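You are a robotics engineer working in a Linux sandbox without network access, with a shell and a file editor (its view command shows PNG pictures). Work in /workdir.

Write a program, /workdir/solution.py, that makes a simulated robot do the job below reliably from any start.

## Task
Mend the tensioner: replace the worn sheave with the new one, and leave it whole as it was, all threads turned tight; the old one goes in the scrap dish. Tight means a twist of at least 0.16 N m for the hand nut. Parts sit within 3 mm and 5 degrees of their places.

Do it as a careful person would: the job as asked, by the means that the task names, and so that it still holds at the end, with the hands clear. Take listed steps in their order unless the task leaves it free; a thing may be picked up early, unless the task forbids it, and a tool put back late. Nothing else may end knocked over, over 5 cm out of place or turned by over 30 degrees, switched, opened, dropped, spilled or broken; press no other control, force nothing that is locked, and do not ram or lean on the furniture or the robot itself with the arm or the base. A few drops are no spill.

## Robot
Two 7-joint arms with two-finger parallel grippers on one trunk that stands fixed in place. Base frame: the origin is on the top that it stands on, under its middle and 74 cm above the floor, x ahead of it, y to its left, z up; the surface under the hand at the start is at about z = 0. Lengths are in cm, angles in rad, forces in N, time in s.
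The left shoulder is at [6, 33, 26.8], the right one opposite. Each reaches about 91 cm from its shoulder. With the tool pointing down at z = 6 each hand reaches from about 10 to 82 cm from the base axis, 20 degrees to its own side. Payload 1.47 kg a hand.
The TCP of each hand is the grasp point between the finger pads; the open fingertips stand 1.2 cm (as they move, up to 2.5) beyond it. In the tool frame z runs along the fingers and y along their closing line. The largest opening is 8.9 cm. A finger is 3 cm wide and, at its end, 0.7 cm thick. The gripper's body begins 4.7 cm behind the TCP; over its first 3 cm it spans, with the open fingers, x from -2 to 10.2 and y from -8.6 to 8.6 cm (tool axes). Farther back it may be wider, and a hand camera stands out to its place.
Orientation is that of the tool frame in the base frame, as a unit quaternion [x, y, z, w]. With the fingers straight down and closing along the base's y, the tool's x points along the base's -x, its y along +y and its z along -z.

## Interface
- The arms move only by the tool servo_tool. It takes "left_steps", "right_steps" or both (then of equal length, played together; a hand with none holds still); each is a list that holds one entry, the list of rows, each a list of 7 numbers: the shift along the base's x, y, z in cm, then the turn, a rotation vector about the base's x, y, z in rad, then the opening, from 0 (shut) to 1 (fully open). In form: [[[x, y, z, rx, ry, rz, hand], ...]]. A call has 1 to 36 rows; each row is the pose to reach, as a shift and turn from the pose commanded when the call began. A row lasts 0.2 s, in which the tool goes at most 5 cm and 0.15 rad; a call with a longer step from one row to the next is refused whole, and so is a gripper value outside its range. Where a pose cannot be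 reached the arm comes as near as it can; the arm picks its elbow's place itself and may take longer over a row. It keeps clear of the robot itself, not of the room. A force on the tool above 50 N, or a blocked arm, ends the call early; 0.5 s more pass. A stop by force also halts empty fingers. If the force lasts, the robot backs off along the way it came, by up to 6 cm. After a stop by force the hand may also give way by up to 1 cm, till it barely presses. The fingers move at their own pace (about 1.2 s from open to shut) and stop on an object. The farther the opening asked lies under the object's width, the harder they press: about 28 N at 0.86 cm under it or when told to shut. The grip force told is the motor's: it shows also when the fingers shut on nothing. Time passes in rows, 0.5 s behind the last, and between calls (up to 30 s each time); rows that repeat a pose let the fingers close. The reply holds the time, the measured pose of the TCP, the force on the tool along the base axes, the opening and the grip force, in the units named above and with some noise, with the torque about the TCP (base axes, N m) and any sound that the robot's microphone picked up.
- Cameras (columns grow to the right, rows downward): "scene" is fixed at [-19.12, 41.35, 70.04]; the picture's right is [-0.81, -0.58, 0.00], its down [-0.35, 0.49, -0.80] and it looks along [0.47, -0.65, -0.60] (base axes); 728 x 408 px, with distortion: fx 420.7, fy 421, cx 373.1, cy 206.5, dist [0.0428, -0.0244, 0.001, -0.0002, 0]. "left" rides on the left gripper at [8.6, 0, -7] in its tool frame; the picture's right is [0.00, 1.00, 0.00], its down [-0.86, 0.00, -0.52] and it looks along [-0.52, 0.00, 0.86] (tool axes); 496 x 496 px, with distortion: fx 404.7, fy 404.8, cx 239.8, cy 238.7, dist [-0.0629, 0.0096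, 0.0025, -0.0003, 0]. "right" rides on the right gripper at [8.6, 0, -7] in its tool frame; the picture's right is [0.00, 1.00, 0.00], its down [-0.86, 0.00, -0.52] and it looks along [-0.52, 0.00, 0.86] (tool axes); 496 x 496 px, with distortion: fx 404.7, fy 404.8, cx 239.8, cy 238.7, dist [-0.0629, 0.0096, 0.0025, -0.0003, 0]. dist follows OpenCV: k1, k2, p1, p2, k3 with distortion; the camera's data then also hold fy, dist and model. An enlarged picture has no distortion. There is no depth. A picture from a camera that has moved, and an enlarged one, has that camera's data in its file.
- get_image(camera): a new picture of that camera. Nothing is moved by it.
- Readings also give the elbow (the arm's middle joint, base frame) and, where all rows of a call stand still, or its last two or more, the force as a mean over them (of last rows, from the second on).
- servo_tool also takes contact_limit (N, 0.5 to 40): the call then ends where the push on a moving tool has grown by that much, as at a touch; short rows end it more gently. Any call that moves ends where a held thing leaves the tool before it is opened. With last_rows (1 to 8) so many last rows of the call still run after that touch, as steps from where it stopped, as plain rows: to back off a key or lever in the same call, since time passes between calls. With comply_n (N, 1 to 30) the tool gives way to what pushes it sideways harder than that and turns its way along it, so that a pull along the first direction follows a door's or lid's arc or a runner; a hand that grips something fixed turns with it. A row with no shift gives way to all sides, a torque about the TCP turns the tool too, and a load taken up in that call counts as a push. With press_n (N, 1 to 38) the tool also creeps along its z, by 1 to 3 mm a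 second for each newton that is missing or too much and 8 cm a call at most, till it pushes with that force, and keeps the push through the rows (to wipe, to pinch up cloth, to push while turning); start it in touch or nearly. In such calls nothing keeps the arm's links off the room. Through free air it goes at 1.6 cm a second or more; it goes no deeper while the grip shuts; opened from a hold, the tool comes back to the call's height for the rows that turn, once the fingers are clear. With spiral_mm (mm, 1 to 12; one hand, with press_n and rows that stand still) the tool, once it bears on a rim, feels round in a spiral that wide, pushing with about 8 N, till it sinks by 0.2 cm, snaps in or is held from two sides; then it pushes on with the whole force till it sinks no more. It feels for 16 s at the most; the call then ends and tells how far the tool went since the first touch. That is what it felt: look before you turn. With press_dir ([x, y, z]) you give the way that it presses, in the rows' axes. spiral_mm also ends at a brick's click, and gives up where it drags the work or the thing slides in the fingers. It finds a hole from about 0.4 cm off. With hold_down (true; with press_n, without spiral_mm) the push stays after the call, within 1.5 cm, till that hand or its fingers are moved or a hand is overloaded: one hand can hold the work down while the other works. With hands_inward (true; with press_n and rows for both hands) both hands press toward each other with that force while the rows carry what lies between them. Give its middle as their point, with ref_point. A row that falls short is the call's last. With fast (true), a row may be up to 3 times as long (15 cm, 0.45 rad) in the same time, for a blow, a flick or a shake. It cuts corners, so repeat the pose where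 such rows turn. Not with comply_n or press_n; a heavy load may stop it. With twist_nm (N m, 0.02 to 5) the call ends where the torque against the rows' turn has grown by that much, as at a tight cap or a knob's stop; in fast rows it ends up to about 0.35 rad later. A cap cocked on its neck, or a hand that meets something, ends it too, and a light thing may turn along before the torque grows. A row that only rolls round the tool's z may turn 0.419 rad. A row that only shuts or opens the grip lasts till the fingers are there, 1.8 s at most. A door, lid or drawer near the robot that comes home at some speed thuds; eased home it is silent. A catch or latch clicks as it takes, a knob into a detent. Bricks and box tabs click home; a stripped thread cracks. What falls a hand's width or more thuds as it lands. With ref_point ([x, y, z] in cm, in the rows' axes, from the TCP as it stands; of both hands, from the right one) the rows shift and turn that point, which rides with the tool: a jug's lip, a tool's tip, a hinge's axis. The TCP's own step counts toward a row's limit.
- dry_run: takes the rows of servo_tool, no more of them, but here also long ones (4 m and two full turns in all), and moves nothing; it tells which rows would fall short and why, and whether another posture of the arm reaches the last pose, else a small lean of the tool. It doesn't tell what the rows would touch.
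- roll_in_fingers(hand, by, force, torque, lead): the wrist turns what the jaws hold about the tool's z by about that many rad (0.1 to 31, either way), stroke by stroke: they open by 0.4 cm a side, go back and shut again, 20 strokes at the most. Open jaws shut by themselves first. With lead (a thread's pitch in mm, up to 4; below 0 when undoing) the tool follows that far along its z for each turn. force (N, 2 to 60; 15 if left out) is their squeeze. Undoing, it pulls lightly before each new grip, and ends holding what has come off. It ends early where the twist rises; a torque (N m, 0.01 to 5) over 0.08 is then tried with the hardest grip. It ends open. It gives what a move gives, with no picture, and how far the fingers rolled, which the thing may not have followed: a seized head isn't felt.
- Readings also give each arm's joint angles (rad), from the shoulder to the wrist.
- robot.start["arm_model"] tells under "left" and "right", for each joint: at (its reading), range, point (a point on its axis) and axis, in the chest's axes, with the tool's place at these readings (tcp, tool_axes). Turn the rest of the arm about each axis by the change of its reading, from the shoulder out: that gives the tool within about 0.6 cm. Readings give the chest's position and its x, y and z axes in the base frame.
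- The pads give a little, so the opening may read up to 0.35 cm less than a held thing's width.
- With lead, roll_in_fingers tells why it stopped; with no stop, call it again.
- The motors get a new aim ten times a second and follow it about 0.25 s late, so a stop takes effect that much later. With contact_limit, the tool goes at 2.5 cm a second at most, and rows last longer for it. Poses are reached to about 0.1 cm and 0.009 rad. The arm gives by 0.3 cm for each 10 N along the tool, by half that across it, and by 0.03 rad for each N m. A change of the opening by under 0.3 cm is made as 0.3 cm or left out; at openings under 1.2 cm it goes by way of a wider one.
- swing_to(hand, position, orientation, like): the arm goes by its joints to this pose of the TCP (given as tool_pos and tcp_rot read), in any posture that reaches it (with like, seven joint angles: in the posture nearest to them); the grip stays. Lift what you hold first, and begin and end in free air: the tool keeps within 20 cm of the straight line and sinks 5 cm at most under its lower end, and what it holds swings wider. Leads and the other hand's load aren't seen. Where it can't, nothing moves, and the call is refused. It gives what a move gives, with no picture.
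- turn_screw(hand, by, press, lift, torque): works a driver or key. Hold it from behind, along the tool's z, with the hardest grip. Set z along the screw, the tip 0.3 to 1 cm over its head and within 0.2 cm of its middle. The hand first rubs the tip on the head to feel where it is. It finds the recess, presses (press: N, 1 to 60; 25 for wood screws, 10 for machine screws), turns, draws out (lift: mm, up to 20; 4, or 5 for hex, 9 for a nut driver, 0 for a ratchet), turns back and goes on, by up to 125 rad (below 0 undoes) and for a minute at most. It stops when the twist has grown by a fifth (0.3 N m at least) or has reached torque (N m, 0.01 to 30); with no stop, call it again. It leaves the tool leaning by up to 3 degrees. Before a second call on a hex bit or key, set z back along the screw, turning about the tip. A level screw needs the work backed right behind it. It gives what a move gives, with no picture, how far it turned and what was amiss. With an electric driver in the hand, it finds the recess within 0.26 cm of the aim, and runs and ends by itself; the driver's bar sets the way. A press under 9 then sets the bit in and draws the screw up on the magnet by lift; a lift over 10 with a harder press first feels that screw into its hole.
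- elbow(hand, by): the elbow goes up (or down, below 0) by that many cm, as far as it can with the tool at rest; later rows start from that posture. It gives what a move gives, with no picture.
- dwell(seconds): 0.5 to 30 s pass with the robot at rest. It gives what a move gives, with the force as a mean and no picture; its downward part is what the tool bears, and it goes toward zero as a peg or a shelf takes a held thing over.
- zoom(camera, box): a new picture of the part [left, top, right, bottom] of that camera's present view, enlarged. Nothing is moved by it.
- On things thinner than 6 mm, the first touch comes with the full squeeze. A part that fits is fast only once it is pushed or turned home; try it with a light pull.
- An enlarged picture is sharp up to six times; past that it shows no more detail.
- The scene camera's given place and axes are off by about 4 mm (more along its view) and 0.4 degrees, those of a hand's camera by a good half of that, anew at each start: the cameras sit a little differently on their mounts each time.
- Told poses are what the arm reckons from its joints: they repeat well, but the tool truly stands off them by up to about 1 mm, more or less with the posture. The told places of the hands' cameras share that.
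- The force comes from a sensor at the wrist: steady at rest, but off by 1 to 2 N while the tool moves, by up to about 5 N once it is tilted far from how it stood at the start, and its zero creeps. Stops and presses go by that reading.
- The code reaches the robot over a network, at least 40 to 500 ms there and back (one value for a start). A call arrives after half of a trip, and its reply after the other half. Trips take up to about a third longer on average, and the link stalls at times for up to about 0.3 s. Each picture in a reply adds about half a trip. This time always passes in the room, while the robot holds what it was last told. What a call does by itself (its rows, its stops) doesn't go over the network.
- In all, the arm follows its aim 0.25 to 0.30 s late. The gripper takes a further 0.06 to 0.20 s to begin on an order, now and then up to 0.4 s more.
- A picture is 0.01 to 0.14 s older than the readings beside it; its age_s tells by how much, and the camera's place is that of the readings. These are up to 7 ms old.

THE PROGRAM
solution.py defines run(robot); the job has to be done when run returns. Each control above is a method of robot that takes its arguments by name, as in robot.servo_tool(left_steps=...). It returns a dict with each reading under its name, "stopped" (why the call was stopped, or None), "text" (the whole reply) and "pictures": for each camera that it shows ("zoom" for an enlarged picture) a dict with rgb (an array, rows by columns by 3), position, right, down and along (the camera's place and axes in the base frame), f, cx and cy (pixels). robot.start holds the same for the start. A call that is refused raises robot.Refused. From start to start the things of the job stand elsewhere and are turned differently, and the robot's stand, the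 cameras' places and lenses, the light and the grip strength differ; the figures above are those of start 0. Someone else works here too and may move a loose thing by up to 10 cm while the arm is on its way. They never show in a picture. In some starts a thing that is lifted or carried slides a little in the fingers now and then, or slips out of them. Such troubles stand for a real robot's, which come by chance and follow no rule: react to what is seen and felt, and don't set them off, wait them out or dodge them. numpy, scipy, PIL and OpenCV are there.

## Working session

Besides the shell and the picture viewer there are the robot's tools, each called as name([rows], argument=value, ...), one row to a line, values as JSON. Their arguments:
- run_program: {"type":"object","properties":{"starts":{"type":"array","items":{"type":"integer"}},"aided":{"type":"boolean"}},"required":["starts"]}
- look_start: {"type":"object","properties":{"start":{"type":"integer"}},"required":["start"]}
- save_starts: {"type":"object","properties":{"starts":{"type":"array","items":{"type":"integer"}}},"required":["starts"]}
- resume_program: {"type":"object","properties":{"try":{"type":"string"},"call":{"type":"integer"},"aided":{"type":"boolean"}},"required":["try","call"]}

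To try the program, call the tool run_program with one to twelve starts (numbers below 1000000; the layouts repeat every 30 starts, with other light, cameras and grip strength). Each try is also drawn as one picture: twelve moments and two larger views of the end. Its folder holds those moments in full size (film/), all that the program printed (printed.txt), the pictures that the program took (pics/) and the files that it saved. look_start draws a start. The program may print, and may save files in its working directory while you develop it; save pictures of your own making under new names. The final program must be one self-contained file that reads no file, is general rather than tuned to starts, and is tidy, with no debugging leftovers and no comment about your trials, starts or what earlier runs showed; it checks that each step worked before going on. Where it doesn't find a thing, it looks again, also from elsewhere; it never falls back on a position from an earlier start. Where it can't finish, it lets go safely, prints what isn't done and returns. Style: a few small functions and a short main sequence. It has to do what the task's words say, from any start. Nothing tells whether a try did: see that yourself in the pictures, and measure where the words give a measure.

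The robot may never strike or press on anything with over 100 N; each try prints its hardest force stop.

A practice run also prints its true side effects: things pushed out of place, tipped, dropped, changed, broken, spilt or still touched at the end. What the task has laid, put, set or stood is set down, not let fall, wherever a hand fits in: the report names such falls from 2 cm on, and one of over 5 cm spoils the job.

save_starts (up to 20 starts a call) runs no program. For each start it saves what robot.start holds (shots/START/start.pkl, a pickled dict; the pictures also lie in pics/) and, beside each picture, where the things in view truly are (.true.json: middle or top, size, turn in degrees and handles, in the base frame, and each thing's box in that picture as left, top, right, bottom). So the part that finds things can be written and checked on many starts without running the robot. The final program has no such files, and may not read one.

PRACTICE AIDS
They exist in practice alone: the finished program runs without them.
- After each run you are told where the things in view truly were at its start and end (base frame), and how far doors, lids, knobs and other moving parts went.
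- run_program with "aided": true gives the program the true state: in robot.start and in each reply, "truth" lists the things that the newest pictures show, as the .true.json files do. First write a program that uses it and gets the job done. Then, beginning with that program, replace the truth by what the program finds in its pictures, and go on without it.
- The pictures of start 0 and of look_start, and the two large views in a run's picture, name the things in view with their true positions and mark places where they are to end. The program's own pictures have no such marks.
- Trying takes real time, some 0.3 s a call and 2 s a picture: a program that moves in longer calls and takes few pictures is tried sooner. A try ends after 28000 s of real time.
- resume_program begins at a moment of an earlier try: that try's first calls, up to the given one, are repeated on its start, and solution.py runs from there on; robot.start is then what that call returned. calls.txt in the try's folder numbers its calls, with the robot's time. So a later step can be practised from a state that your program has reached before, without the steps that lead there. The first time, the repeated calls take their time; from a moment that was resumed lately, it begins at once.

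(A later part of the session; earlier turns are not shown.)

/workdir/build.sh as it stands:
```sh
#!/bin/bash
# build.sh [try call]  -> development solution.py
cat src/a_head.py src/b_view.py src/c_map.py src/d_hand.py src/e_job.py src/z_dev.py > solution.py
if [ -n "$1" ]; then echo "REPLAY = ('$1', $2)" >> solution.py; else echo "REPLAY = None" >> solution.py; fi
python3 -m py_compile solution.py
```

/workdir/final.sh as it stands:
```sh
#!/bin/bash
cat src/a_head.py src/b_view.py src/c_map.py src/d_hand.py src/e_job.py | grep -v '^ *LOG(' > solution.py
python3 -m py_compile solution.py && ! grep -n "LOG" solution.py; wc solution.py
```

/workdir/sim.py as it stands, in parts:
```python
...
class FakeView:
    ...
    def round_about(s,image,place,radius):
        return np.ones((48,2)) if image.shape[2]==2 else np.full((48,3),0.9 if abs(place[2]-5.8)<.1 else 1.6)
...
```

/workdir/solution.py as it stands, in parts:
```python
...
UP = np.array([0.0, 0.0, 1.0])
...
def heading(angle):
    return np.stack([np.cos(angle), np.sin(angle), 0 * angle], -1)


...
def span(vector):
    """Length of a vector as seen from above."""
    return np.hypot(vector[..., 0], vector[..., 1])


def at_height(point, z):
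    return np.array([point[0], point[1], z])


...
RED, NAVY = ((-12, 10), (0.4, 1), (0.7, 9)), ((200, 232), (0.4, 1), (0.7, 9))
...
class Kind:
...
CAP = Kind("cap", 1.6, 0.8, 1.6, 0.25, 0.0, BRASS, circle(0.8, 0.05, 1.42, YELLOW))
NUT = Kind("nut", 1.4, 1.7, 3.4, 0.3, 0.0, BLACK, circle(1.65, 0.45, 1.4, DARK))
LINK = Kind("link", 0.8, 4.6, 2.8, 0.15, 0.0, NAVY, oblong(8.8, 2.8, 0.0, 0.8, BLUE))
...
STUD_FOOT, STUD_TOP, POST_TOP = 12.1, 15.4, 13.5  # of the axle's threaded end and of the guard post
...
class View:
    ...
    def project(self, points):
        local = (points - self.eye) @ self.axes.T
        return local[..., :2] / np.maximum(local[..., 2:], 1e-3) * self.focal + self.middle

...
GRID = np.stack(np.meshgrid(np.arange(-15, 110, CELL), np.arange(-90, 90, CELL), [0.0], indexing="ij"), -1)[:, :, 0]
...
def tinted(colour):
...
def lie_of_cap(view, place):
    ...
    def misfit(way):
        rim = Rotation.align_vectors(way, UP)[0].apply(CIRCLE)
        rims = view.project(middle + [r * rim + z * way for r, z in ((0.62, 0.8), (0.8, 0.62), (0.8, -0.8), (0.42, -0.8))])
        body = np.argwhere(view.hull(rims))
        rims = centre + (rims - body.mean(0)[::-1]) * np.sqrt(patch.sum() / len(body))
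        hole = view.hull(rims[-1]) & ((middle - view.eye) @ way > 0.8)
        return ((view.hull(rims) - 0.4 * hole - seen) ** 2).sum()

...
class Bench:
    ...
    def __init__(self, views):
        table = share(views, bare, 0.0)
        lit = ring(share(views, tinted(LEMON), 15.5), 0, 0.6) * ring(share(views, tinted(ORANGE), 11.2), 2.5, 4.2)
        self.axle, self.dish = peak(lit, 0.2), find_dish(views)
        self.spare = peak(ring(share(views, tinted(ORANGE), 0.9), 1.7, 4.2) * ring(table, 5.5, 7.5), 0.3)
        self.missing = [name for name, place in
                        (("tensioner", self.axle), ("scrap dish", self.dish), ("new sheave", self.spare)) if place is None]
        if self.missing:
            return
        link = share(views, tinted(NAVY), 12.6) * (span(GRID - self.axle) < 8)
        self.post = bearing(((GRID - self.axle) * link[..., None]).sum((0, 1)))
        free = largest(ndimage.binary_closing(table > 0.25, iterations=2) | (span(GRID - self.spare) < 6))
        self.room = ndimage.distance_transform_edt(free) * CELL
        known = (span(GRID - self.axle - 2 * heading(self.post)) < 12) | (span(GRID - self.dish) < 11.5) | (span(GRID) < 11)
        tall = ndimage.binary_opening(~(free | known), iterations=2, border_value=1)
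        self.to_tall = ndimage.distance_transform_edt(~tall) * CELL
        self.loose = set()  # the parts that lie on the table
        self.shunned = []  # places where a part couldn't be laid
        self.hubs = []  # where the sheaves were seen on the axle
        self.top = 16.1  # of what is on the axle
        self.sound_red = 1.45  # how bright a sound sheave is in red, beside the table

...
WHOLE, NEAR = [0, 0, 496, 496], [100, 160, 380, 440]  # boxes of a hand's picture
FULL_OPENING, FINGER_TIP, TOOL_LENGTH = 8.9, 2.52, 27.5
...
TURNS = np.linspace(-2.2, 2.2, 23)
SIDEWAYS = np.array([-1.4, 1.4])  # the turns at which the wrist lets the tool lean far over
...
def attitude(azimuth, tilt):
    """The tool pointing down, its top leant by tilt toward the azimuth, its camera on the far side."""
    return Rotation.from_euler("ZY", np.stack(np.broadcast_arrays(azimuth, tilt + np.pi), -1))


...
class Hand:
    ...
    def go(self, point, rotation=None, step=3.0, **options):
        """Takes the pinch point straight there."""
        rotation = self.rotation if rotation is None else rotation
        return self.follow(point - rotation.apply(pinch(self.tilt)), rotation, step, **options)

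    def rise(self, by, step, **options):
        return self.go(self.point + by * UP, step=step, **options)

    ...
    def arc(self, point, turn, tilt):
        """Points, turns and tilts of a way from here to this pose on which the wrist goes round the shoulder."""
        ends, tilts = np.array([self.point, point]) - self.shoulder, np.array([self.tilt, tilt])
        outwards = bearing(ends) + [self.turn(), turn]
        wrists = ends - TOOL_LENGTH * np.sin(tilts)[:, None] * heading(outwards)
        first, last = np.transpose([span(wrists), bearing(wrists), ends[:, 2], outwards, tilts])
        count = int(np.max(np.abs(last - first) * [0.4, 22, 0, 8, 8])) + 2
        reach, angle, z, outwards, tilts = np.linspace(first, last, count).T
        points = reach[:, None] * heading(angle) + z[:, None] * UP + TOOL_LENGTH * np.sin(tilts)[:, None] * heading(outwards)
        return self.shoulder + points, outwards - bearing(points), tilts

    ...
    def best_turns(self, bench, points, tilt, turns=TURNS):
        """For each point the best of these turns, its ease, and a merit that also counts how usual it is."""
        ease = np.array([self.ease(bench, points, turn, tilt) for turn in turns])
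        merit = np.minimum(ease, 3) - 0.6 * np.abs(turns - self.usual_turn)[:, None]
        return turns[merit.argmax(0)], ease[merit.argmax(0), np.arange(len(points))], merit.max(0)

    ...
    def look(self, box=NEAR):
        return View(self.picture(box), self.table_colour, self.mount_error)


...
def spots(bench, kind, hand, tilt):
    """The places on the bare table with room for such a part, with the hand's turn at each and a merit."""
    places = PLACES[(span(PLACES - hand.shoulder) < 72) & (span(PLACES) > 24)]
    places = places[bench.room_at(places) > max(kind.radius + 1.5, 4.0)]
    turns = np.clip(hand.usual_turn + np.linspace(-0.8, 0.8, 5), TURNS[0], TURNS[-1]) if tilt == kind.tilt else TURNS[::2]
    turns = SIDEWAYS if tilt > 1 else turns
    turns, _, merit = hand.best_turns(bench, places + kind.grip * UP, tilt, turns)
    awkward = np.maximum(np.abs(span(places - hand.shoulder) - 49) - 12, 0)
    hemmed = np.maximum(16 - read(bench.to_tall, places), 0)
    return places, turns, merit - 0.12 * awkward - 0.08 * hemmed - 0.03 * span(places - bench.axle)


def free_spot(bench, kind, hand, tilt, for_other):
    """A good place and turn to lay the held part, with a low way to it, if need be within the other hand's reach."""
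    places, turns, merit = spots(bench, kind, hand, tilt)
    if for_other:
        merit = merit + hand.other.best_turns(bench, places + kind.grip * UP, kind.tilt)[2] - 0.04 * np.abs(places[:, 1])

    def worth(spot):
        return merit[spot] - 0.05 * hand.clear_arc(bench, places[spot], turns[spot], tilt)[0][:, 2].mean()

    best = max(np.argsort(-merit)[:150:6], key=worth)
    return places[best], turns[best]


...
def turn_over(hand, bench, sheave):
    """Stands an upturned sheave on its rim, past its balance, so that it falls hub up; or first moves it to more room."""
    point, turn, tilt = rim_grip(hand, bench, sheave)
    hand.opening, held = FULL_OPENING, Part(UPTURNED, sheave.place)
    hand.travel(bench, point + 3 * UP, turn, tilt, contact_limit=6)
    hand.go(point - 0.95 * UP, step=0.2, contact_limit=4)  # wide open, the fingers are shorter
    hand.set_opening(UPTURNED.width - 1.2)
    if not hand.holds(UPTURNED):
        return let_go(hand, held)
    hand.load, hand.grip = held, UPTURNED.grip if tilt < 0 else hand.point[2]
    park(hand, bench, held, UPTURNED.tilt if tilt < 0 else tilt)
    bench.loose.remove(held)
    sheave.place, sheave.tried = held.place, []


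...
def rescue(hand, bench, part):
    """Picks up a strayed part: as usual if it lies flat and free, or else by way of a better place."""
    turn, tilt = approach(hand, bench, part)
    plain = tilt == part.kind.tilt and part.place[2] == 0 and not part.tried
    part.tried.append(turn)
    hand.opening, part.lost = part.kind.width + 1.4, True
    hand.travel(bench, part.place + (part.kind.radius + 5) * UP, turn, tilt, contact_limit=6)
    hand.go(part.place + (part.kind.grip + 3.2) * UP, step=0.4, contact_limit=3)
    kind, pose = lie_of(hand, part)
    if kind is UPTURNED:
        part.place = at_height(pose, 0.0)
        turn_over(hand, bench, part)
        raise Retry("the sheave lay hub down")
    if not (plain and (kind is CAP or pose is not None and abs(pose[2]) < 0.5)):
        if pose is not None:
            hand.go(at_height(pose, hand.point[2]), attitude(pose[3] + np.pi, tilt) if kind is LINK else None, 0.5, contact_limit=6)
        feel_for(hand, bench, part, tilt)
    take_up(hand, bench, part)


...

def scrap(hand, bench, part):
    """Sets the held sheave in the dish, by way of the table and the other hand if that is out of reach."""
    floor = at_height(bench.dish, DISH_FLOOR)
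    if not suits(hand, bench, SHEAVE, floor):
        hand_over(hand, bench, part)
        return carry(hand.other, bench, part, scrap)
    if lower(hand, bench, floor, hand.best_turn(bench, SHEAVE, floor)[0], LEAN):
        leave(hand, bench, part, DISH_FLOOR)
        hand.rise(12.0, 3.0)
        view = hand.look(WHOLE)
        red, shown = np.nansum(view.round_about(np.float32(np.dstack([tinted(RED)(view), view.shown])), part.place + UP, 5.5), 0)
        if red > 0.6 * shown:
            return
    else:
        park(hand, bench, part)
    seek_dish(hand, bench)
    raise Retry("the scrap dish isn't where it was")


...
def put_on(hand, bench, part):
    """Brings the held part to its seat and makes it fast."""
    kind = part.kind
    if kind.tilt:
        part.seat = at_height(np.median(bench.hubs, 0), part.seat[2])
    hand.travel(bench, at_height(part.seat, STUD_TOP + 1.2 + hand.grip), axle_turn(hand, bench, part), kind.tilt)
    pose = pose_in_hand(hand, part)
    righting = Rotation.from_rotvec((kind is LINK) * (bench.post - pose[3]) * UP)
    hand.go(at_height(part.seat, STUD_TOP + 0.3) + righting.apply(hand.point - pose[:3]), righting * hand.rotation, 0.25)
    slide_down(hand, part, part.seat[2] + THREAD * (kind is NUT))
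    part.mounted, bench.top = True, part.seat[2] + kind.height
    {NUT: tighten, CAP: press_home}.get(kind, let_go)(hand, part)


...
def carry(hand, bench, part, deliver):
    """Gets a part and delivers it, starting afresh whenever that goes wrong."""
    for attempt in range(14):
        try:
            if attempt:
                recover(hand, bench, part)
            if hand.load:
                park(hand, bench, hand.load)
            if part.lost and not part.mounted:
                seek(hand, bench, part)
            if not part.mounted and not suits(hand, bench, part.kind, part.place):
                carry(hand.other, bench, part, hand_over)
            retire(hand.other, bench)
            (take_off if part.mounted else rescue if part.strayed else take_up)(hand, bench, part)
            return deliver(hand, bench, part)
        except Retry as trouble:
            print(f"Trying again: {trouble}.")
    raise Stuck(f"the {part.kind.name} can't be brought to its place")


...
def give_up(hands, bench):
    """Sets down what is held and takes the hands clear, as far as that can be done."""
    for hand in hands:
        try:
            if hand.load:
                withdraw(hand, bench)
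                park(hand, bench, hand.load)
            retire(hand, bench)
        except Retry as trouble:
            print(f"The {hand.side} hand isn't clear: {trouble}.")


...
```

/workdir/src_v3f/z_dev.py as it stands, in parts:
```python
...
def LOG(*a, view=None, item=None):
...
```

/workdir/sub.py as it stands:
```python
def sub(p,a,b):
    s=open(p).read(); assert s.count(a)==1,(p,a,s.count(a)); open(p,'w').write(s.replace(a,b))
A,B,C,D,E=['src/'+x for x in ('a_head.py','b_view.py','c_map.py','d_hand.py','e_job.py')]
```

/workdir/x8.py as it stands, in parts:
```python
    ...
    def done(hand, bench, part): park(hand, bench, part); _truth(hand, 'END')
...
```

```bash
cd /workdir; cat > ed3.py <<'X'
from sub import *
sub(C,'''        rims = view.project(middle + [r * rim + z * way for r, z in ((0.62, 0.8), (0.8, 0.62), (0.8, -0.8), (0.42, -0.8))])
''','''        rims = view.project(middle + [radius * rim + z * way for radius, z in CAP_PROFILE])
''')
sub(A,'''NUT = Kind("nut"''','''CAP_PROFILE = [(0.62, 0.8), (0.8, 0.62), (0.8, -0.8), (0.42, -0.8)]  # radius and height from its middle, hole last
NUT = Kind("nut"''')
sub(C,'''        self.missing = [name for name, place in
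                        (("tensioner", self.axle), ("scrap dish", self.dish), ("new sheave", self.spare)) if place is None]
''','''        sought = {"tensioner": self.axle, "scrap dish": self.dish, "new sheave": self.spare}
        self.missing = [name for name, place in sought.items() if place is None]
''')
sub(C,'''        known = (span(GRID - self.axle - 2 * heading(self.post)) < 12) | (span(GRID - self.dish) < 11.5) | (span(GRID) < 11)
''','''        plate = self.axle + 2 * heading(self.post)
        known = (span(GRID - plate) < 12) | (span(GRID - self.dish) < 11.5) | (span(GRID) < 11)
''')
sub(D,'''        points = reach[:, None] * heading(angle) + z[:, None] * UP + TOOL_LENGTH * np.sin(tilts)[:, None] * heading(outwards)
''','''        wrists = reach[:, None] * heading(angle) + z[:, None] * UP
        points = wrists + TOOL_LENGTH * np.sin(tilts)[:, None] * heading(outwards)
''')
sub(E,'''    turns = np.clip(hand.usual_turn + np.linspace(-0.8, 0.8, 5), TURNS[0], TURNS[-1]) if tilt == kind.tilt else TURNS[::2]
    turns = SIDEWAYS if tilt > 1 else turns
''','''    usual = np.clip(hand.usual_turn + np.linspace(-0.8, 0.8, 5), TURNS[0], TURNS[-1])
    turns = SIDEWAYS if tilt > 1 else usual if tilt == kind.tilt else TURNS[::2]
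''')
sub(E,'''        merit = merit + hand.other.best_turns(bench, places + kind.grip * UP, kind.tilt)[2] - 0.04 * np.abs(places[:, 1])
''','''        merit += hand.other.best_turns(bench, places + kind.grip * UP, kind.tilt)[2] - 0.04 * np.abs(places[:, 1])
''')
sub(E,'''"""Stands an upturned sheave on its rim, past its balance, so that it falls hub up; or first moves it to more room."""''',
'''"""Stands an upturned sheave on its rim, past its balance, so that it tips hub up; or moves it to more room."""''')
sub(E,'''            hand.go(at_height(pose, hand.point[2]), attitude(pose[3] + np.pi, tilt) if kind is LINK else None, 0.5, contact_limit=6)
''','''            rotation = attitude(pose[3] + np.pi, tilt) if kind is LINK else hand.rotation
            hand.go(at_height(pose, hand.point[2]), rotation, 0.5, contact_limit=6)
''')
sub(E,'''        hand.rise(12.0, 3.0)
        view = hand.look(WHOLE)
        red, shown = np.nansum(view.round_about(np.float32(np.dstack([tinted(RED)(view), view.shown])), part.place + UP, 5.5), 0)
        LOG("in dish", red, shown)
        if red > 0.6 * shown:
            return
''','''        hand.rise(12.0, 3.0)
        if in_dish(hand.look(WHOLE), part):
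            return
''')
sub(E,'''def scrap(hand, bench, part):''','''def in_dish(view, part):
    """Whether the dish's red shows all round a sheave."""
    masks = np.dstack([tinted(RED)(view), view.shown]).astype(np.float32)
    red, shown = np.nansum(view.round_about(masks, part.place + UP, 5.5), 0)
    LOG("in dish", red, shown)
    return red > 0.6 * shown


def scrap(hand, bench, part):''')
sub(E,'''    hand.go(at_height(part.seat, STUD_TOP + 0.3) + righting.apply(hand.point - pose[:3]), righting * hand.rotation, 0.25)
''','''    over = at_height(part.seat, STUD_TOP + 0.3) + righting.apply(hand.point - pose[:3])
    hand.go(over, righting * hand.rotation, 0.25)
''')
sub(E,'''    """Sets down what is held and takes the hands clear, as far as that can be done."""
''','''    """Sets down what is held, takes the hands clear as far as that can be done, and tells what is left."""
''')
sub(E,'''        except Retry as trouble:
            print(f"The {hand.side} hand isn't clear: {trouble}.")
''','''        except (Retry, hand.robot.Refused) as trouble:
            print(f"The {hand.side} hand isn't clear: {trouble}.")
    left = sorted(part.kind.name for part in bench.loose if not part.worn)
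    print("Still to go on the axle:", ", ".join(left) or "nothing")
''')
X
PYTHONPATH=. python3 ed3.py; ./build.sh; export OMP_NUM_THREADS=1; N=3 python3 sim.py 0; ./final.sh; awk 'length>120 {print FILENAME":"NR": "length": "$0}' solution.py
```

```text
TOTAL {'retry': 0, 'short': 0, 'swings': 378, 'elbows': 152, 'flips': np.int64(0), 'high': 3355, 'rows': 76580, 'bad': 0} fail 0 right [2, 3, 6, 7, 8, 10, 11, 12, 14, 17, 18, 21, 23, 24, 27, 28, 29]
 1199  7158 57231 solution.py
```

```bash
cd /workdir; cat > ed4.py <<'X'
from sub import *
sub(E,'''    print("Still to go on the axle:", ", ".join(left) or "nothing")
''','''    if left:
        print(f"Still to go on the axle: {', '.join(left)}.")
''')
X
PYTHONPATH=. python3 ed4.py; ./build.sh; rm -rf src_v4; cp -r src src_v4
```

```text
(no output)
```

run_program(starts=[121,123,124,125,127,130,133,136,139,143,146,149])

```text
start 121: the program ran to its end; ended at 1287 s after 604 calls; force stops 0; side effects: none; picture: runs/037_start121/film.png
truly, at the start (base frame, cm): line sheave middle [28.0, -15.0, 3.1], turned -90.0 degrees; new sheave middle [24.3, 25.9, 0.9], turned 75.0 degrees; line sheave middle [28.0, -15.0, 8.5], turned -90.0 degrees; line sheave middle [28.0, -15.0, 11.2], turned -90.0 degrees; guard link middle [30.8, -15.0, 12.4], turned -90.0 degrees; hand nut middle [28.0, -15.0, 13.7], turned -90.0 degrees; thread cap middle [28.0, -15.0, 15.3], turned -90.0 degrees; worn sheave middle [28.0, -15.0, 5.8], turned -90.0 degrees; scrap dish inside top [29.0, -50.0, 0.4], turned -90.0 degrees; leaflet middle [55.2, -18.4, 13.3], turned -70.0 degrees; scrap dish middle [29.0, -50.0, 1.5], turned -90.0 degrees
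truly, at the end (base frame, cm): line sheave middle [28.0, -15.0, 3.1], turned -90.0 degrees; new sheave middle [28.0, -15.0, 5.8], turned -56.0 degrees; line sheave middle [28.0, -15.0, 8.5], turned -98.0 degrees; line sheave middle [28.0, -15.0, 11.2], turned -85.0 degrees; guard link middle [30.8, -15.0, 12.5], turned -92.0 degrees; hand nut middle [28.0, -15.0, 13.7], turned 57.0 degrees; thread cap middle [28.0, -15.0, 15.3], turned 20.0 degrees; worn sheave middle [28.8, -50.7, 1.3], turned 178.0 degrees; scrap dish inside top [29.0, -50.0, 0.4], turned -90.0 degrees
Trying again: the cap slipped out of the fingers.
Trying again: the cap isn't where it was.
The tensioner is mended and the worn sheave is in the scrap dish.

start 123: the program ran to its end; ended at 936 s after 410 calls; force stops 0; side effects: none; picture: runs/037_start123/film.png
truly, at the start (base frame, cm): line sheave middle [37.5, -19.1, 3.1], turned -45.0 degrees; new sheave middle [10.1, 6.2, 0.9], turned 148.0 degrees; line sheave middle [37.5, -19.1, 8.5], turned -45.0 degrees; line sheave middle [37.5, -19.1, 11.2], turned -45.0 degrees; guard link middle [39.5, -17.1, 12.4], turned -45.0 degrees; hand nut middle [37.5, -19.1, 13.7], turned -45.0 degrees; thread cap middle [37.5, -19.1, 15.3], turned -45.0 degrees; worn sheave middle [37.5, -19.1, 5.8], turned -45.0 degrees; scrap dish inside top [62.9, -43.1, 0.4], turned -45.0 degrees; leaflet middle [50.2, 0.0, 13.3], turned -39.0 degrees
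truly, at the end (base frame, cm): line sheave middle [37.5, -19.1, 3.1], turned -45.0 degrees; new sheave middle [37.5, -19.1, 5.8], turned 115.0 degrees; line sheave middle [37.5, -19.1, 8.5], turned -45.0 degrees; line sheave middle [37.5, -19.0, 11.2], turned -54.0 degrees; guard link middle [39.5, -17.1, 12.5], turned -46.0 degrees; hand nut middle [37.5, -19.1, 13.7], turned -122.0 degrees; thread cap middle [37.5, -19.1, 15.3], turned -42.0 degrees; worn sheave middle [63.6, -43.0, 1.3], turned -84.0 degrees; scrap dish inside top [62.9, -43.1, 0.4], turned -45.0 degrees
The tensioner is mended and the worn sheave is in the scrap dish.

start 124: the program ran to its end; ended at 1152 s after 545 calls; force stops 0; side effects: none; picture: runs/037_start124/film.png
truly, at the start (base frame, cm): line sheave middle [28.0, -20.0, 3.1], turned -90.0 degrees; new sheave middle [36.4, 2.2, 0.9], turned 7.0 degrees; line sheave middle [28.0, -20.0, 8.5], turned -90.0 degrees; line sheave middle [28.0, -20.0, 11.2], turned -90.0 degrees; guard link middle [30.8, -20.0, 12.4], turned -90.0 degrees; hand nut middle [28.0, -20.0, 13.7], turned -90.0 degrees; thread cap middle [28.0, -20.0, 15.3], turned -90.0 degrees; worn sheave middle [28.0, -20.0, 5.8], turned -90.0 degrees; scrap dish inside top [29.0, -55.0, 0.4], turned -90.0 degrees; scrap dish middle [29.0, -55.0, 1.5], turned -90.0 degrees; leaflet middle [55.6, -15.5, 13.3], turned -91.0 degrees
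truly, at the end (base frame, cm): line sheave middle [28.0, -20.0, 3.1], turned -90.0 degrees; new sheave middle [28.0, -20.0, 5.8], turned -48.0 degrees; line sheave middle [28.0, -20.0, 8.5], turned -91.0 degrees; line sheave middle [28.0, -20.0, 11.2], turned -95.0 degrees; guard link middle [30.8, -19.9, 12.5], turned -90.0 degrees; hand nut middle [28.0, -20.0, 13.7], turned 35.0 degrees; thread cap middle [28.0, -20.0, 15.3], turned -92.0 degrees; worn sheave middle [29.1, -55.4, 1.3], turned -176.0 degrees; scrap dish inside top [29.0, -55.0, 0.4], turned -90.0 degrees
Trying again: the link slipped out of the fingers.
The tensioner is mended and the worn sheave is in the scrap dish.

start 125: the program ran to its end; ended at 965 s after 466 calls; force stops 0; side effects: none; picture: runs/037_start125/film.png
truly, at the start (base frame, cm): line sheave middle [55.0, 2.0, 3.1], turned 180.0 degrees; new sheave middle [62.4, 14.5, 0.9], turned -16.0 degrees; line sheave middle [55.0, 2.0, 8.5], turned -180.0 degrees; line sheave middle [55.0, 2.0, 11.2], turned -180.0 degrees; guard link middle [55.0, -0.8, 12.4], turned -180.0 degrees; hand nut middle [55.0, 2.0, 13.7], turned -180.0 degrees; thread cap middle [55.0, 2.0, 15.3], turned -180.0 degrees; worn sheave middle [55.0, 2.0, 5.8], turned -180.0 degrees; scrap dish inside top [20.0, 1.0, 0.4], turned -180.0 degrees; leaflet middle [61.2, -21.1, 13.3], turned -168.0 degrees; scrap dish middle [20.0, 1.0, 1.5], turned -180.0 degrees
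truly, at the end (base frame, cm): line sheave middle [55.0, 2.0, 3.1], turned 180.0 degrees; new sheave middle [55.0, 2.0, 5.8], turned -16.0 degrees; line sheave middle [55.0, 2.0, 8.5], turned 172.0 degrees; line sheave middle [55.0, 2.0, 11.2], turned 157.0 degrees; guard link middle [55.0, -0.8, 12.4], turned 179.0 degrees; hand nut middle [55.0, 2.0, 13.7], turned -35.0 degrees; thread cap middle [55.0, 2.0, 15.3], turned -178.0 degrees; worn sheave middle [20.0, 1.0, 1.3], turned 83.0 degrees; scrap dish inside top [20.0, 1.0, 0.4], turned 180.0 degrees
Trying again: the nut slipped out of the fingers.
Trying again: the sheave slipped out of the fingers.
The tensioner is mended and the worn sheave is in the scrap dish.

start 127: the program ran to its end; ended at 1052 s after 483 calls; force stops 0; side effects: none; picture: runs/037_start127/film.png
truly, at the start (base frame, cm): line sheave middle [28.0, -20.0, 3.1], turned -90.0 degrees; new sheave middle [28.6, 2.2, 0.9], turned 172.0 degrees; line sheave middle [28.0, -20.0, 8.5], turned -90.0 degrees; line sheave middle [28.0, -20.0, 11.2], turned -90.0 degrees; guard link middle [30.8, -20.0, 12.4], turned -90.0 degrees; hand nut middle [28.0, -20.0, 13.7], turned -90.0 degrees; thread cap middle [28.0, -20.0, 15.3], turned -90.0 degrees; worn sheave middle [28.0, -20.0, 5.8], turned -90.0 degrees; scrap dish inside top [29.0, -55.0, 0.4], turned -90.0 degrees; scrap dish middle [29.0, -55.0, 1.5], turned -90.0 degrees; leaflet middle [51.9, -31.2, 13.3], turned -96.0 degrees
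truly, at the end (base frame, cm): line sheave middle [28.0, -20.0, 3.1], turned -90.0 degrees; new sheave middle [28.0, -20.0, 5.8], turned 107.0 degrees; line sheave middle [28.0, -20.0, 8.5], turned -94.0 degrees; line sheave middle [28.0, -20.0, 11.2], turned -95.0 degrees; guard link middle [30.8, -20.0, 12.4], turned -91.0 degrees; hand nut middle [28.0, -20.0, 13.7], turned 52.0 degrees; thread cap middle [28.0, -20.0, 15.3], turned -95.0 degrees; worn sheave middle [29.1, -54.9, 1.3], turned 35.0 degrees; scrap dish inside top [29.0, -55.0, 0.4], turned -90.0 degrees
The tensioner is mended and the worn sheave is in the scrap dish.

start 130: the program ran to its end; ended at 1077 s after 509 calls; force stops 0; side effects: none; picture: runs/037_start130/film.png
truly, at the start (base frame, cm): line sheave middle [28.0, -20.0, 3.1], turned -90.0 degrees; new sheave middle [16.5, 6.1, 0.9], turned 72.0 degrees; line sheave middle [28.0, -20.0, 8.5], turned -90.0 degrees; line sheave middle [28.0, -20.0, 11.2], turned -90.0 degrees; guard link middle [30.8, -20.0, 12.4], turned -90.0 degrees; hand nut middle [28.0, -20.0, 13.7], turned -90.0 degrees; thread cap middle [28.0, -20.0, 15.3], turned -90.0 degrees; worn sheave middle [28.0, -20.0, 5.8], turned -90.0 degrees; scrap dish inside top [29.0, -55.0, 0.4], turned -90.0 degrees; leaflet middle [53.8, -15.5, 13.3], turned -96.0 degrees; scrap dish middle [29.0, -55.0, 1.5], turned -90.0 degrees
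truly, at the end (base frame, cm): line sheave middle [28.0, -20.0, 3.1], turned -90.0 degrees; new sheave middle [28.0, -20.0, 5.8], turned -140.0 degrees; line sheave middle [28.0, -20.0, 8.5], turned -96.0 degrees; line sheave middle [28.0, -20.0, 11.2], turned -93.0 degrees; guard link middle [30.8, -20.0, 12.5], turned -91.0 degrees; hand nut middle [28.0, -20.0, 13.7], turned 24.0 degrees; thread cap middle [28.0, -20.0, 15.3], turned -97.0 degrees; worn sheave middle [29.1, -55.5, 1.3], turned 172.0 degrees; scrap dish inside top [29.0, -55.0, 0.4], turned -90.0 degrees
Trying again: the spacer has slid in the fingers.
The tensioner is mended and the worn sheave is in the scrap dish.

start 133: the program ran to its end; ended at 991 s after 470 calls; force stops 0; side effects: none; picture: runs/037_start133/film.png
truly, at the start (base frame, cm): line sheave middle [28.0, -10.0, 3.1], turned -90.0 degrees; new sheave middle [36.0, 19.6, 0.9], turned 6.0 degrees; line sheave middle [28.0, -10.0, 8.5], turned -90.0 degrees; line sheave middle [28.0, -10.0, 11.2], turned -90.0 degrees; guard link middle [30.8, -10.0, 12.4], turned -90.0 degrees; hand nut middle [28.0, -10.0, 13.7], turned -90.0 degrees; thread cap middle [28.0, -10.0, 15.3], turned -90.0 degrees; worn sheave middle [28.0, -10.0, 5.8], turned -90.0 degrees; scrap dish inside top [29.0, -45.0, 0.4], turned -90.0 degrees; leaflet middle [56.1, -13.4, 13.3], turned -109.0 degrees
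truly, at the end (base frame, cm): line sheave middle [28.0, -10.0, 3.1], turned -90.0 degrees; new sheave middle [28.0, -10.0, 5.8], turned -90.0 degrees; line sheave middle [28.0, -10.0, 8.5], turned -86.0 degrees; line sheave middle [28.0, -10.0, 11.2], turned -90.0 degrees; guard link middle [30.8, -10.0, 12.4], turned -91.0 degrees; hand nut middle [28.0, -10.0, 13.7], turned 42.0 degrees; thread cap middle [28.0, -10.0, 15.3], turned -88.0 degrees; worn sheave middle [29.0, -45.2, 1.3], turned 71.0 degrees; scrap dish inside top [29.0, -45.0, 0.4], turned -90.0 degrees
The tensioner is mended and the worn sheave is in the scrap dish.

start 136: the program ran to its end; ended at 963 s after 475 calls; force stops 0; side effects: none; picture: runs/037_start136/film.png
truly, at the start (base frame, cm): line sheave middle [28.0, -10.0, 3.1], turned -90.0 degrees; new sheave middle [32.0, 26.7, 0.9], turned -153.0 degrees; line sheave middle [28.0, -10.0, 8.5], turned -90.0 degrees; line sheave middle [28.0, -10.0, 11.2], turned -90.0 degrees; guard link middle [30.8, -10.0, 12.4], turned -90.0 degrees; hand nut middle [28.0, -10.0, 13.7], turned -90.0 degrees; thread cap middle [28.0, -10.0, 15.3], turned -90.0 degrees; worn sheave middle [28.0, -10.0, 5.8], turned -90.0 degrees; scrap dish inside top [29.0, -45.0, 0.4], turned -90.0 degrees; leaflet middle [52.5, -22.4, 13.3], turned -85.0 degrees; scrap dish middle [29.0, -45.0, 1.5], turned -90.0 degrees
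truly, at the end (base frame, cm): line sheave middle [28.0, -10.0, 3.1], turned -90.0 degrees; new sheave middle [28.0, -10.0, 5.8], turned 69.0 degrees; line sheave middle [28.0, -10.0, 8.5], turned -99.0 degrees; line sheave middle [28.0, -10.0, 11.2], turned -88.0 degrees; guard link middle [30.8, -10.1, 12.4], turned -91.0 degrees; hand nut middle [28.0, -10.0, 13.7], turned 50.0 degrees; thread cap middle [28.0, -10.0, 15.3], turned -85.0 degrees; worn sheave middle [28.5, -45.5, 1.3], turned 43.0 degrees; scrap dish inside top [29.0, -45.0, 0.4], turned -90.0 degrees
The tensioner is mended and the worn sheave is in the scrap dish.

start 139: the program ran to its end; ended at 779 s after 403 calls; force stops 0; side effects: none; picture: runs/037_start139/film.png
truly, at the start (base frame, cm): line sheave middle [55.0, 2.0, 3.1], turned 180.0 degrees; new sheave middle [70.6, 12.6, 0.9], turned -60.0 degrees; line sheave middle [55.0, 2.0, 8.5], turned -180.0 degrees; line sheave middle [55.0, 2.0, 11.2], turned -180.0 degrees; guard link middle [55.0, -0.8, 12.4], turned -180.0 degrees; hand nut middle [55.0, 2.0, 13.7], turned -180.0 degrees; thread cap middle [55.0, 2.0, 15.3], turned -180.0 degrees; worn sheave middle [55.0, 2.0, 5.8], turned -180.0 degrees; scrap dish inside top [20.0, 1.0, 0.4], turned -180.0 degrees
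truly, at the end (base frame, cm): line sheave middle [55.0, 2.0, 3.1], turned -180.0 degrees; new sheave middle [55.0, 2.0, 5.8], turned -61.0 degrees; line sheave middle [55.0, 2.0, 8.5], turned -177.0 degrees; line sheave middle [55.0, 2.0, 11.2], turned -178.0 degrees; guard link middle [55.0, -0.8, 12.5], turned 179.0 degrees; hand nut middle [55.0, 2.0, 13.7], turned -39.0 degrees; thread cap middle [55.0, 2.0, 15.3], turned 171.0 degrees; worn sheave middle [19.4, 1.0, 1.3], turned 85.0 degrees; scrap dish inside top [20.0, 1.0, 0.4], turned 180.0 degrees
The tensioner is mended and the worn sheave is in the scrap dish.

start 143: the program ran to its end; ended at 1062 s after 494 calls; force stops 0; side effects: none; picture: runs/037_start143/film.png
truly, at the start (base frame, cm): line sheave middle [23.0, -10.0, 3.1], turned -90.0 degrees; new sheave middle [28.7, 7.9, 0.9], turned 13.0 degrees; line sheave middle [23.0, -10.0, 8.5], turned -90.0 degrees; line sheave middle [23.0, -10.0, 11.2], turned -90.0 degrees; guard link middle [25.8, -10.0, 12.4], turned -90.0 degrees; hand nut middle [23.0, -10.0, 13.7], turned -90.0 degrees; thread cap middle [23.0, -10.0, 15.3], turned -90.0 degrees; worn sheave middle [23.0, -10.0, 5.8], turned -90.0 degrees; leaflet middle [52.9, -10.9, 13.3], turned -89.0 degrees; scrap dish middle [24.0, -45.0, 1.5], turned -90.0 degrees
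truly, at the end (base frame, cm): line sheave middle [23.0, -10.0, 3.1], turned -90.0 degrees; new sheave middle [23.0, -10.0, 5.8], turned -53.0 degrees; line sheave middle [23.0, -10.0, 8.5], turned -92.0 degrees; line sheave middle [23.0, -10.0, 11.2], turned -92.0 degrees; guard link middle [25.8, -10.0, 12.5], turned -91.0 degrees; hand nut middle [23.0, -10.0, 13.7], turned 18.0 degrees; thread cap middle [23.0, -10.0, 15.3], turned -92.0 degrees; worn sheave middle [23.6, -45.1, 1.3], turned 171.0 degrees; scrap dish inside top [24.0, -45.0, 0.4], turned -90.0 degrees
The tensioner is mended and the worn sheave is in the scrap dish.

start 146: the program ran to its end; ended at 1659 s after 952 calls; force stops 0; side effects: none; picture: runs/037_start146/film.png
truly, at the start (base frame, cm): line sheave middle [28.0, -15.0, 3.1], turned -90.0 degrees; new sheave middle [18.1, 18.4, 0.9], turned 129.0 degrees; line sheave middle [28.0, -15.0, 8.5], turned -90.0 degrees; line sheave middle [28.0, -15.0, 11.2], turned -90.0 degrees; guard link middle [30.8, -15.0, 12.4], turned -90.0 degrees; hand nut middle [28.0, -15.0, 13.7], turned -90.0 degrees; thread cap middle [28.0, -15.0, 15.3], turned -90.0 degrees; worn sheave middle [28.0, -15.0, 5.8], turned -90.0 degrees; scrap dish inside top [29.0, -50.0, 0.4], turned -90.0 degrees; leaflet middle [54.8, -25.6, 13.3], turned -73.0 degrees; scrap dish middle [29.0, -50.0, 1.5], turned -90.0 degrees
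truly, at the end (base frame, cm): line sheave middle [28.0, -15.0, 3.1], turned -92.0 degrees; new sheave middle [28.0, -15.0, 5.8], turned -76.0 degrees; line sheave middle [28.0, -15.0, 8.5], turned -98.0 degrees; line sheave middle [28.0, -15.0, 11.2], turned -88.0 degrees; guard link middle [30.8, -15.0, 12.5], turned -91.0 degrees; hand nut middle [28.0, -15.0, 13.7], turned 39.0 degrees; thread cap middle [28.0, -15.0, 15.3], turned -87.0 degrees; worn sheave middle [29.2, -50.3, 1.3], turned 37.0 degrees; scrap dish inside top [29.0, -50.0, 0.4], turned -90.0 degrees
Trying again: the nut slipped out of the fingers.
Trying again: the nut isn't where it was.
Trying again: the fingers missed the nut.
Trying again: the nut slipped out of the fingers.
Trying again: the link slipped out of the fingers.
Trying again: the sheave isn't where it was.
Trying again: the fingers missed the sheave.
Trying again: the link isn't where it was.
The tensioner is mended and the worn sheave is in the scrap dish.

start 149: the program ran to its end; ended at 1465 s after 695 calls; force stops 1, the hardest at 50 N; side effects: none; picture: runs/037_start149/film.png
truly, at the start (base frame, cm): line sheave middle [23.0, -25.0, 3.1], turned -90.0 degrees; new sheave middle [23.6, 0.6, 0.9], turned -36.0 degrees; line sheave middle [23.0, -25.0, 8.5], turned -90.0 degrees; line sheave middle [23.0, -25.0, 11.2], turned -90.0 degrees; guard link middle [25.8, -25.0, 12.4], turned -90.0 degrees; hand nut middle [23.0, -25.0, 13.7], turned -90.0 degrees; thread cap middle [23.0, -25.0, 15.3], turned -90.0 degrees; worn sheave middle [23.0, -25.0, 5.8], turned -90.0 degrees; scrap dish inside top [24.0, -60.0, 0.4], turned -90.0 degrees; leaflet middle [54.6, -27.4, 13.3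], turned -101.0 degrees
truly, at the end (base frame, cm): line sheave middle [23.0, -25.0, 3.1], turned -90.0 degrees; new sheave middle [23.0, -25.0, 5.8], turned 94.0 degrees; line sheave middle [23.0, -25.0, 8.5], turned -91.0 degrees; line sheave middle [23.0, -25.0, 11.2], turned -91.0 degrees; guard link middle [25.8, -25.0, 12.5], turned -91.0 degrees; hand nut middle [23.0, -25.0, 13.7], turned 40.0 degrees; thread cap middle [23.0, -25.0, 15.3], turned -90.0 degrees; worn sheave middle [23.9, -60.5, 1.3], turned 166.0 degrees; scrap dish inside top [24.0, -60.0, 0.4], turned -90.0 degrees
Trying again: the link slipped out of the fingers.
Trying again: the sheave isn't where it was.
Trying again: the spacer has slid in the fingers.
Trying again: the spacer slipped out of the fingers.
The tensioner is mended and the worn sheave is in the scrap dish.
```

```bash
cd /workdir; grep -H RETRY runs/037*/log.txt | sed 's/runs\///; s/\/log.txt:/ /' | cut -c1-140; grep -v "stops so far: [0-9], the hardest at [0-9]* N$" runs/037_start149/log.txt > tmp/l.txt;  for n in $(grep -n "passed its limit" tmp/l.txt | cut -d: -f1); do echo ----; sed -n "$((n-14)),$((n+8))p" tmp/l.txt | cut -c1-240; done
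```

```text
037_start121 [97 142s 414r] RETRY the cap slipped out of the fingers [54.   21.02  3.59]
037_start121 [147 220s 574r] RETRY the cap isn't where it was [54.49 21.02  3.44]
037_start124 [393 844s 2371r] RETRY the link slipped out of the fingers [ 47.08 -51.2    3.42]
037_start125 [156 273s 821r] RETRY the nut slipped out of the fingers [60.04 25.51  3.65]
037_start125 [234 415s 1151r] RETRY the sheave slipped out of the fingers [54.94  1.93 16.87]
037_start130 [326 639s 1729r] RETRY the spacer has slid in the fingers [ 28.03 -20.08  16.92]
037_start146 [153 249s 709r] RETRY the nut slipped out of the fingers [56.96 21.01  3.55]
037_start146 [237 378s 1005r] RETRY the nut isn't where it was [42.78 10.03  3.5 ]
037_start146 [286 448s 1143r] RETRY the fingers missed the nut [56.96 20.95  2.97]
037_start146 [338 524s 1304r] RETRY the nut slipped out of the fingers [56.1  20.61  3.66]
037_start146 [409 636s 1590r] RETRY the link slipped out of the fingers [55.5  32.97  2.39]
037_start146 [598 1002s 2482r] RETRY the sheave isn't where it was [17.98 18.47  4.25]
037_start146 [654 1077s 2655r] RETRY the fingers missed the sheave [42.67 10.08  5.18]
037_start146 [802 1368s 3418r] RETRY the link isn't where it was [39.03  8.96  3.39]
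037_start149 [183 330s 952r] RETRY the link slipped out of the fingers [32.95 -6.01  3.41]
037_start149 [358 729s 1908r] RETRY the sheave isn't where it was [23.57  0.49  4.28]
037_start149 [456 906s 2348r] RETRY the spacer has slid in the fingers [ 23.   -24.88  16.71]
037_start149 [469 933s 2419r] RETRY the spacer slipped out of the fingers [ 29.43 -12.76   3.45]
----
[664]   >> fingers rolled: 5.952 | strokes: 4 | stopped: the twist at the wrist rose to the torque asked for
[664 1410s 3814r] screw [ 23.03 -25.03  13.51] 5.04
[667 1412s 3821r] measure nut [ 22.91 -24.9   12.89   0.  ] 0.85 off [-0.08  0.03 -0.11]
[667 1412s 3821r] suits right [37.49  5.98  0.  ] 3.04 2.44
[667 1412s 3821r] travel right [37.49  5.98  3.45] -1.8 0.0 [18 18 18 18 22 22 26 29 29 29 29 29 26 22] [ 0.41 -1.12  0.03  2.93  0.02  1.33  0.81]
[672 1422s 3840r] measure cap [37.56  6.    0.02  0.  ] 1.0 off [0.06 0.02 0.02]
[673 1426s 3848r] grasp [ 0.04 -0.03  0.01] [ 0.  -0.2  1.1] None
[674 1428s 3852r] shut 1.56 [ 0.06 -0.02  0.02] [ 0.  -0.4  0.9]
[674 1428s 3852r] travel right [ 22.99 -24.92  16.87] -1.82 0.0 [ 4  4  4  4  4  4  4  5 13 16 17 17 19 19] [ 0.51  0.46  0.38  2.11 -0.28  0.62  2.  ]
[678 1434s 3876r] measure cap [ 23.07 -24.83  16.68   0.  ] 0.75 off [-0.02  0.02  0.04]
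[680 1439s 3889r] lower [ 23.02 -24.96  14.6 ] [-0.3 -0.3  1.4] stopped in row 9 (right hand): the force on the tool changed by as muc
[685 1448s 3910r] press [ 23.06 -24.86  16.13] [-2.4 -1.6  7.4]
[686 1450s 3915r] press [ 23.07 -24.87  16.11] [-3.7 -1.1 13. ]
[687 1452s 3919r] press [ 23.09 -24.84  16.08] [-4.3 -4.2 19. ]
[688]   >> heard: snap | stops so far: 1, the hardest at 50 N | stopped in row 4 (right hand): the force on the tool passed its limit at 50 N (the readings are from after the stop); the commanded pose is now the measured one
[688 1454s 3925r] press [ 23.07 -24.81  16.  ] [-0.7 -0.9  3. ]
[689 1456s 3931r] travel right [ 32.71 -44.29  42.5 ] 0.0 0.0 [20 21 22 24 25 26 27 28 29 31 32 33 34 35 37 38 39 40 41 42] [ 0.26 -1.11  0.14  2.82  0.12  1.42  1.68]
```

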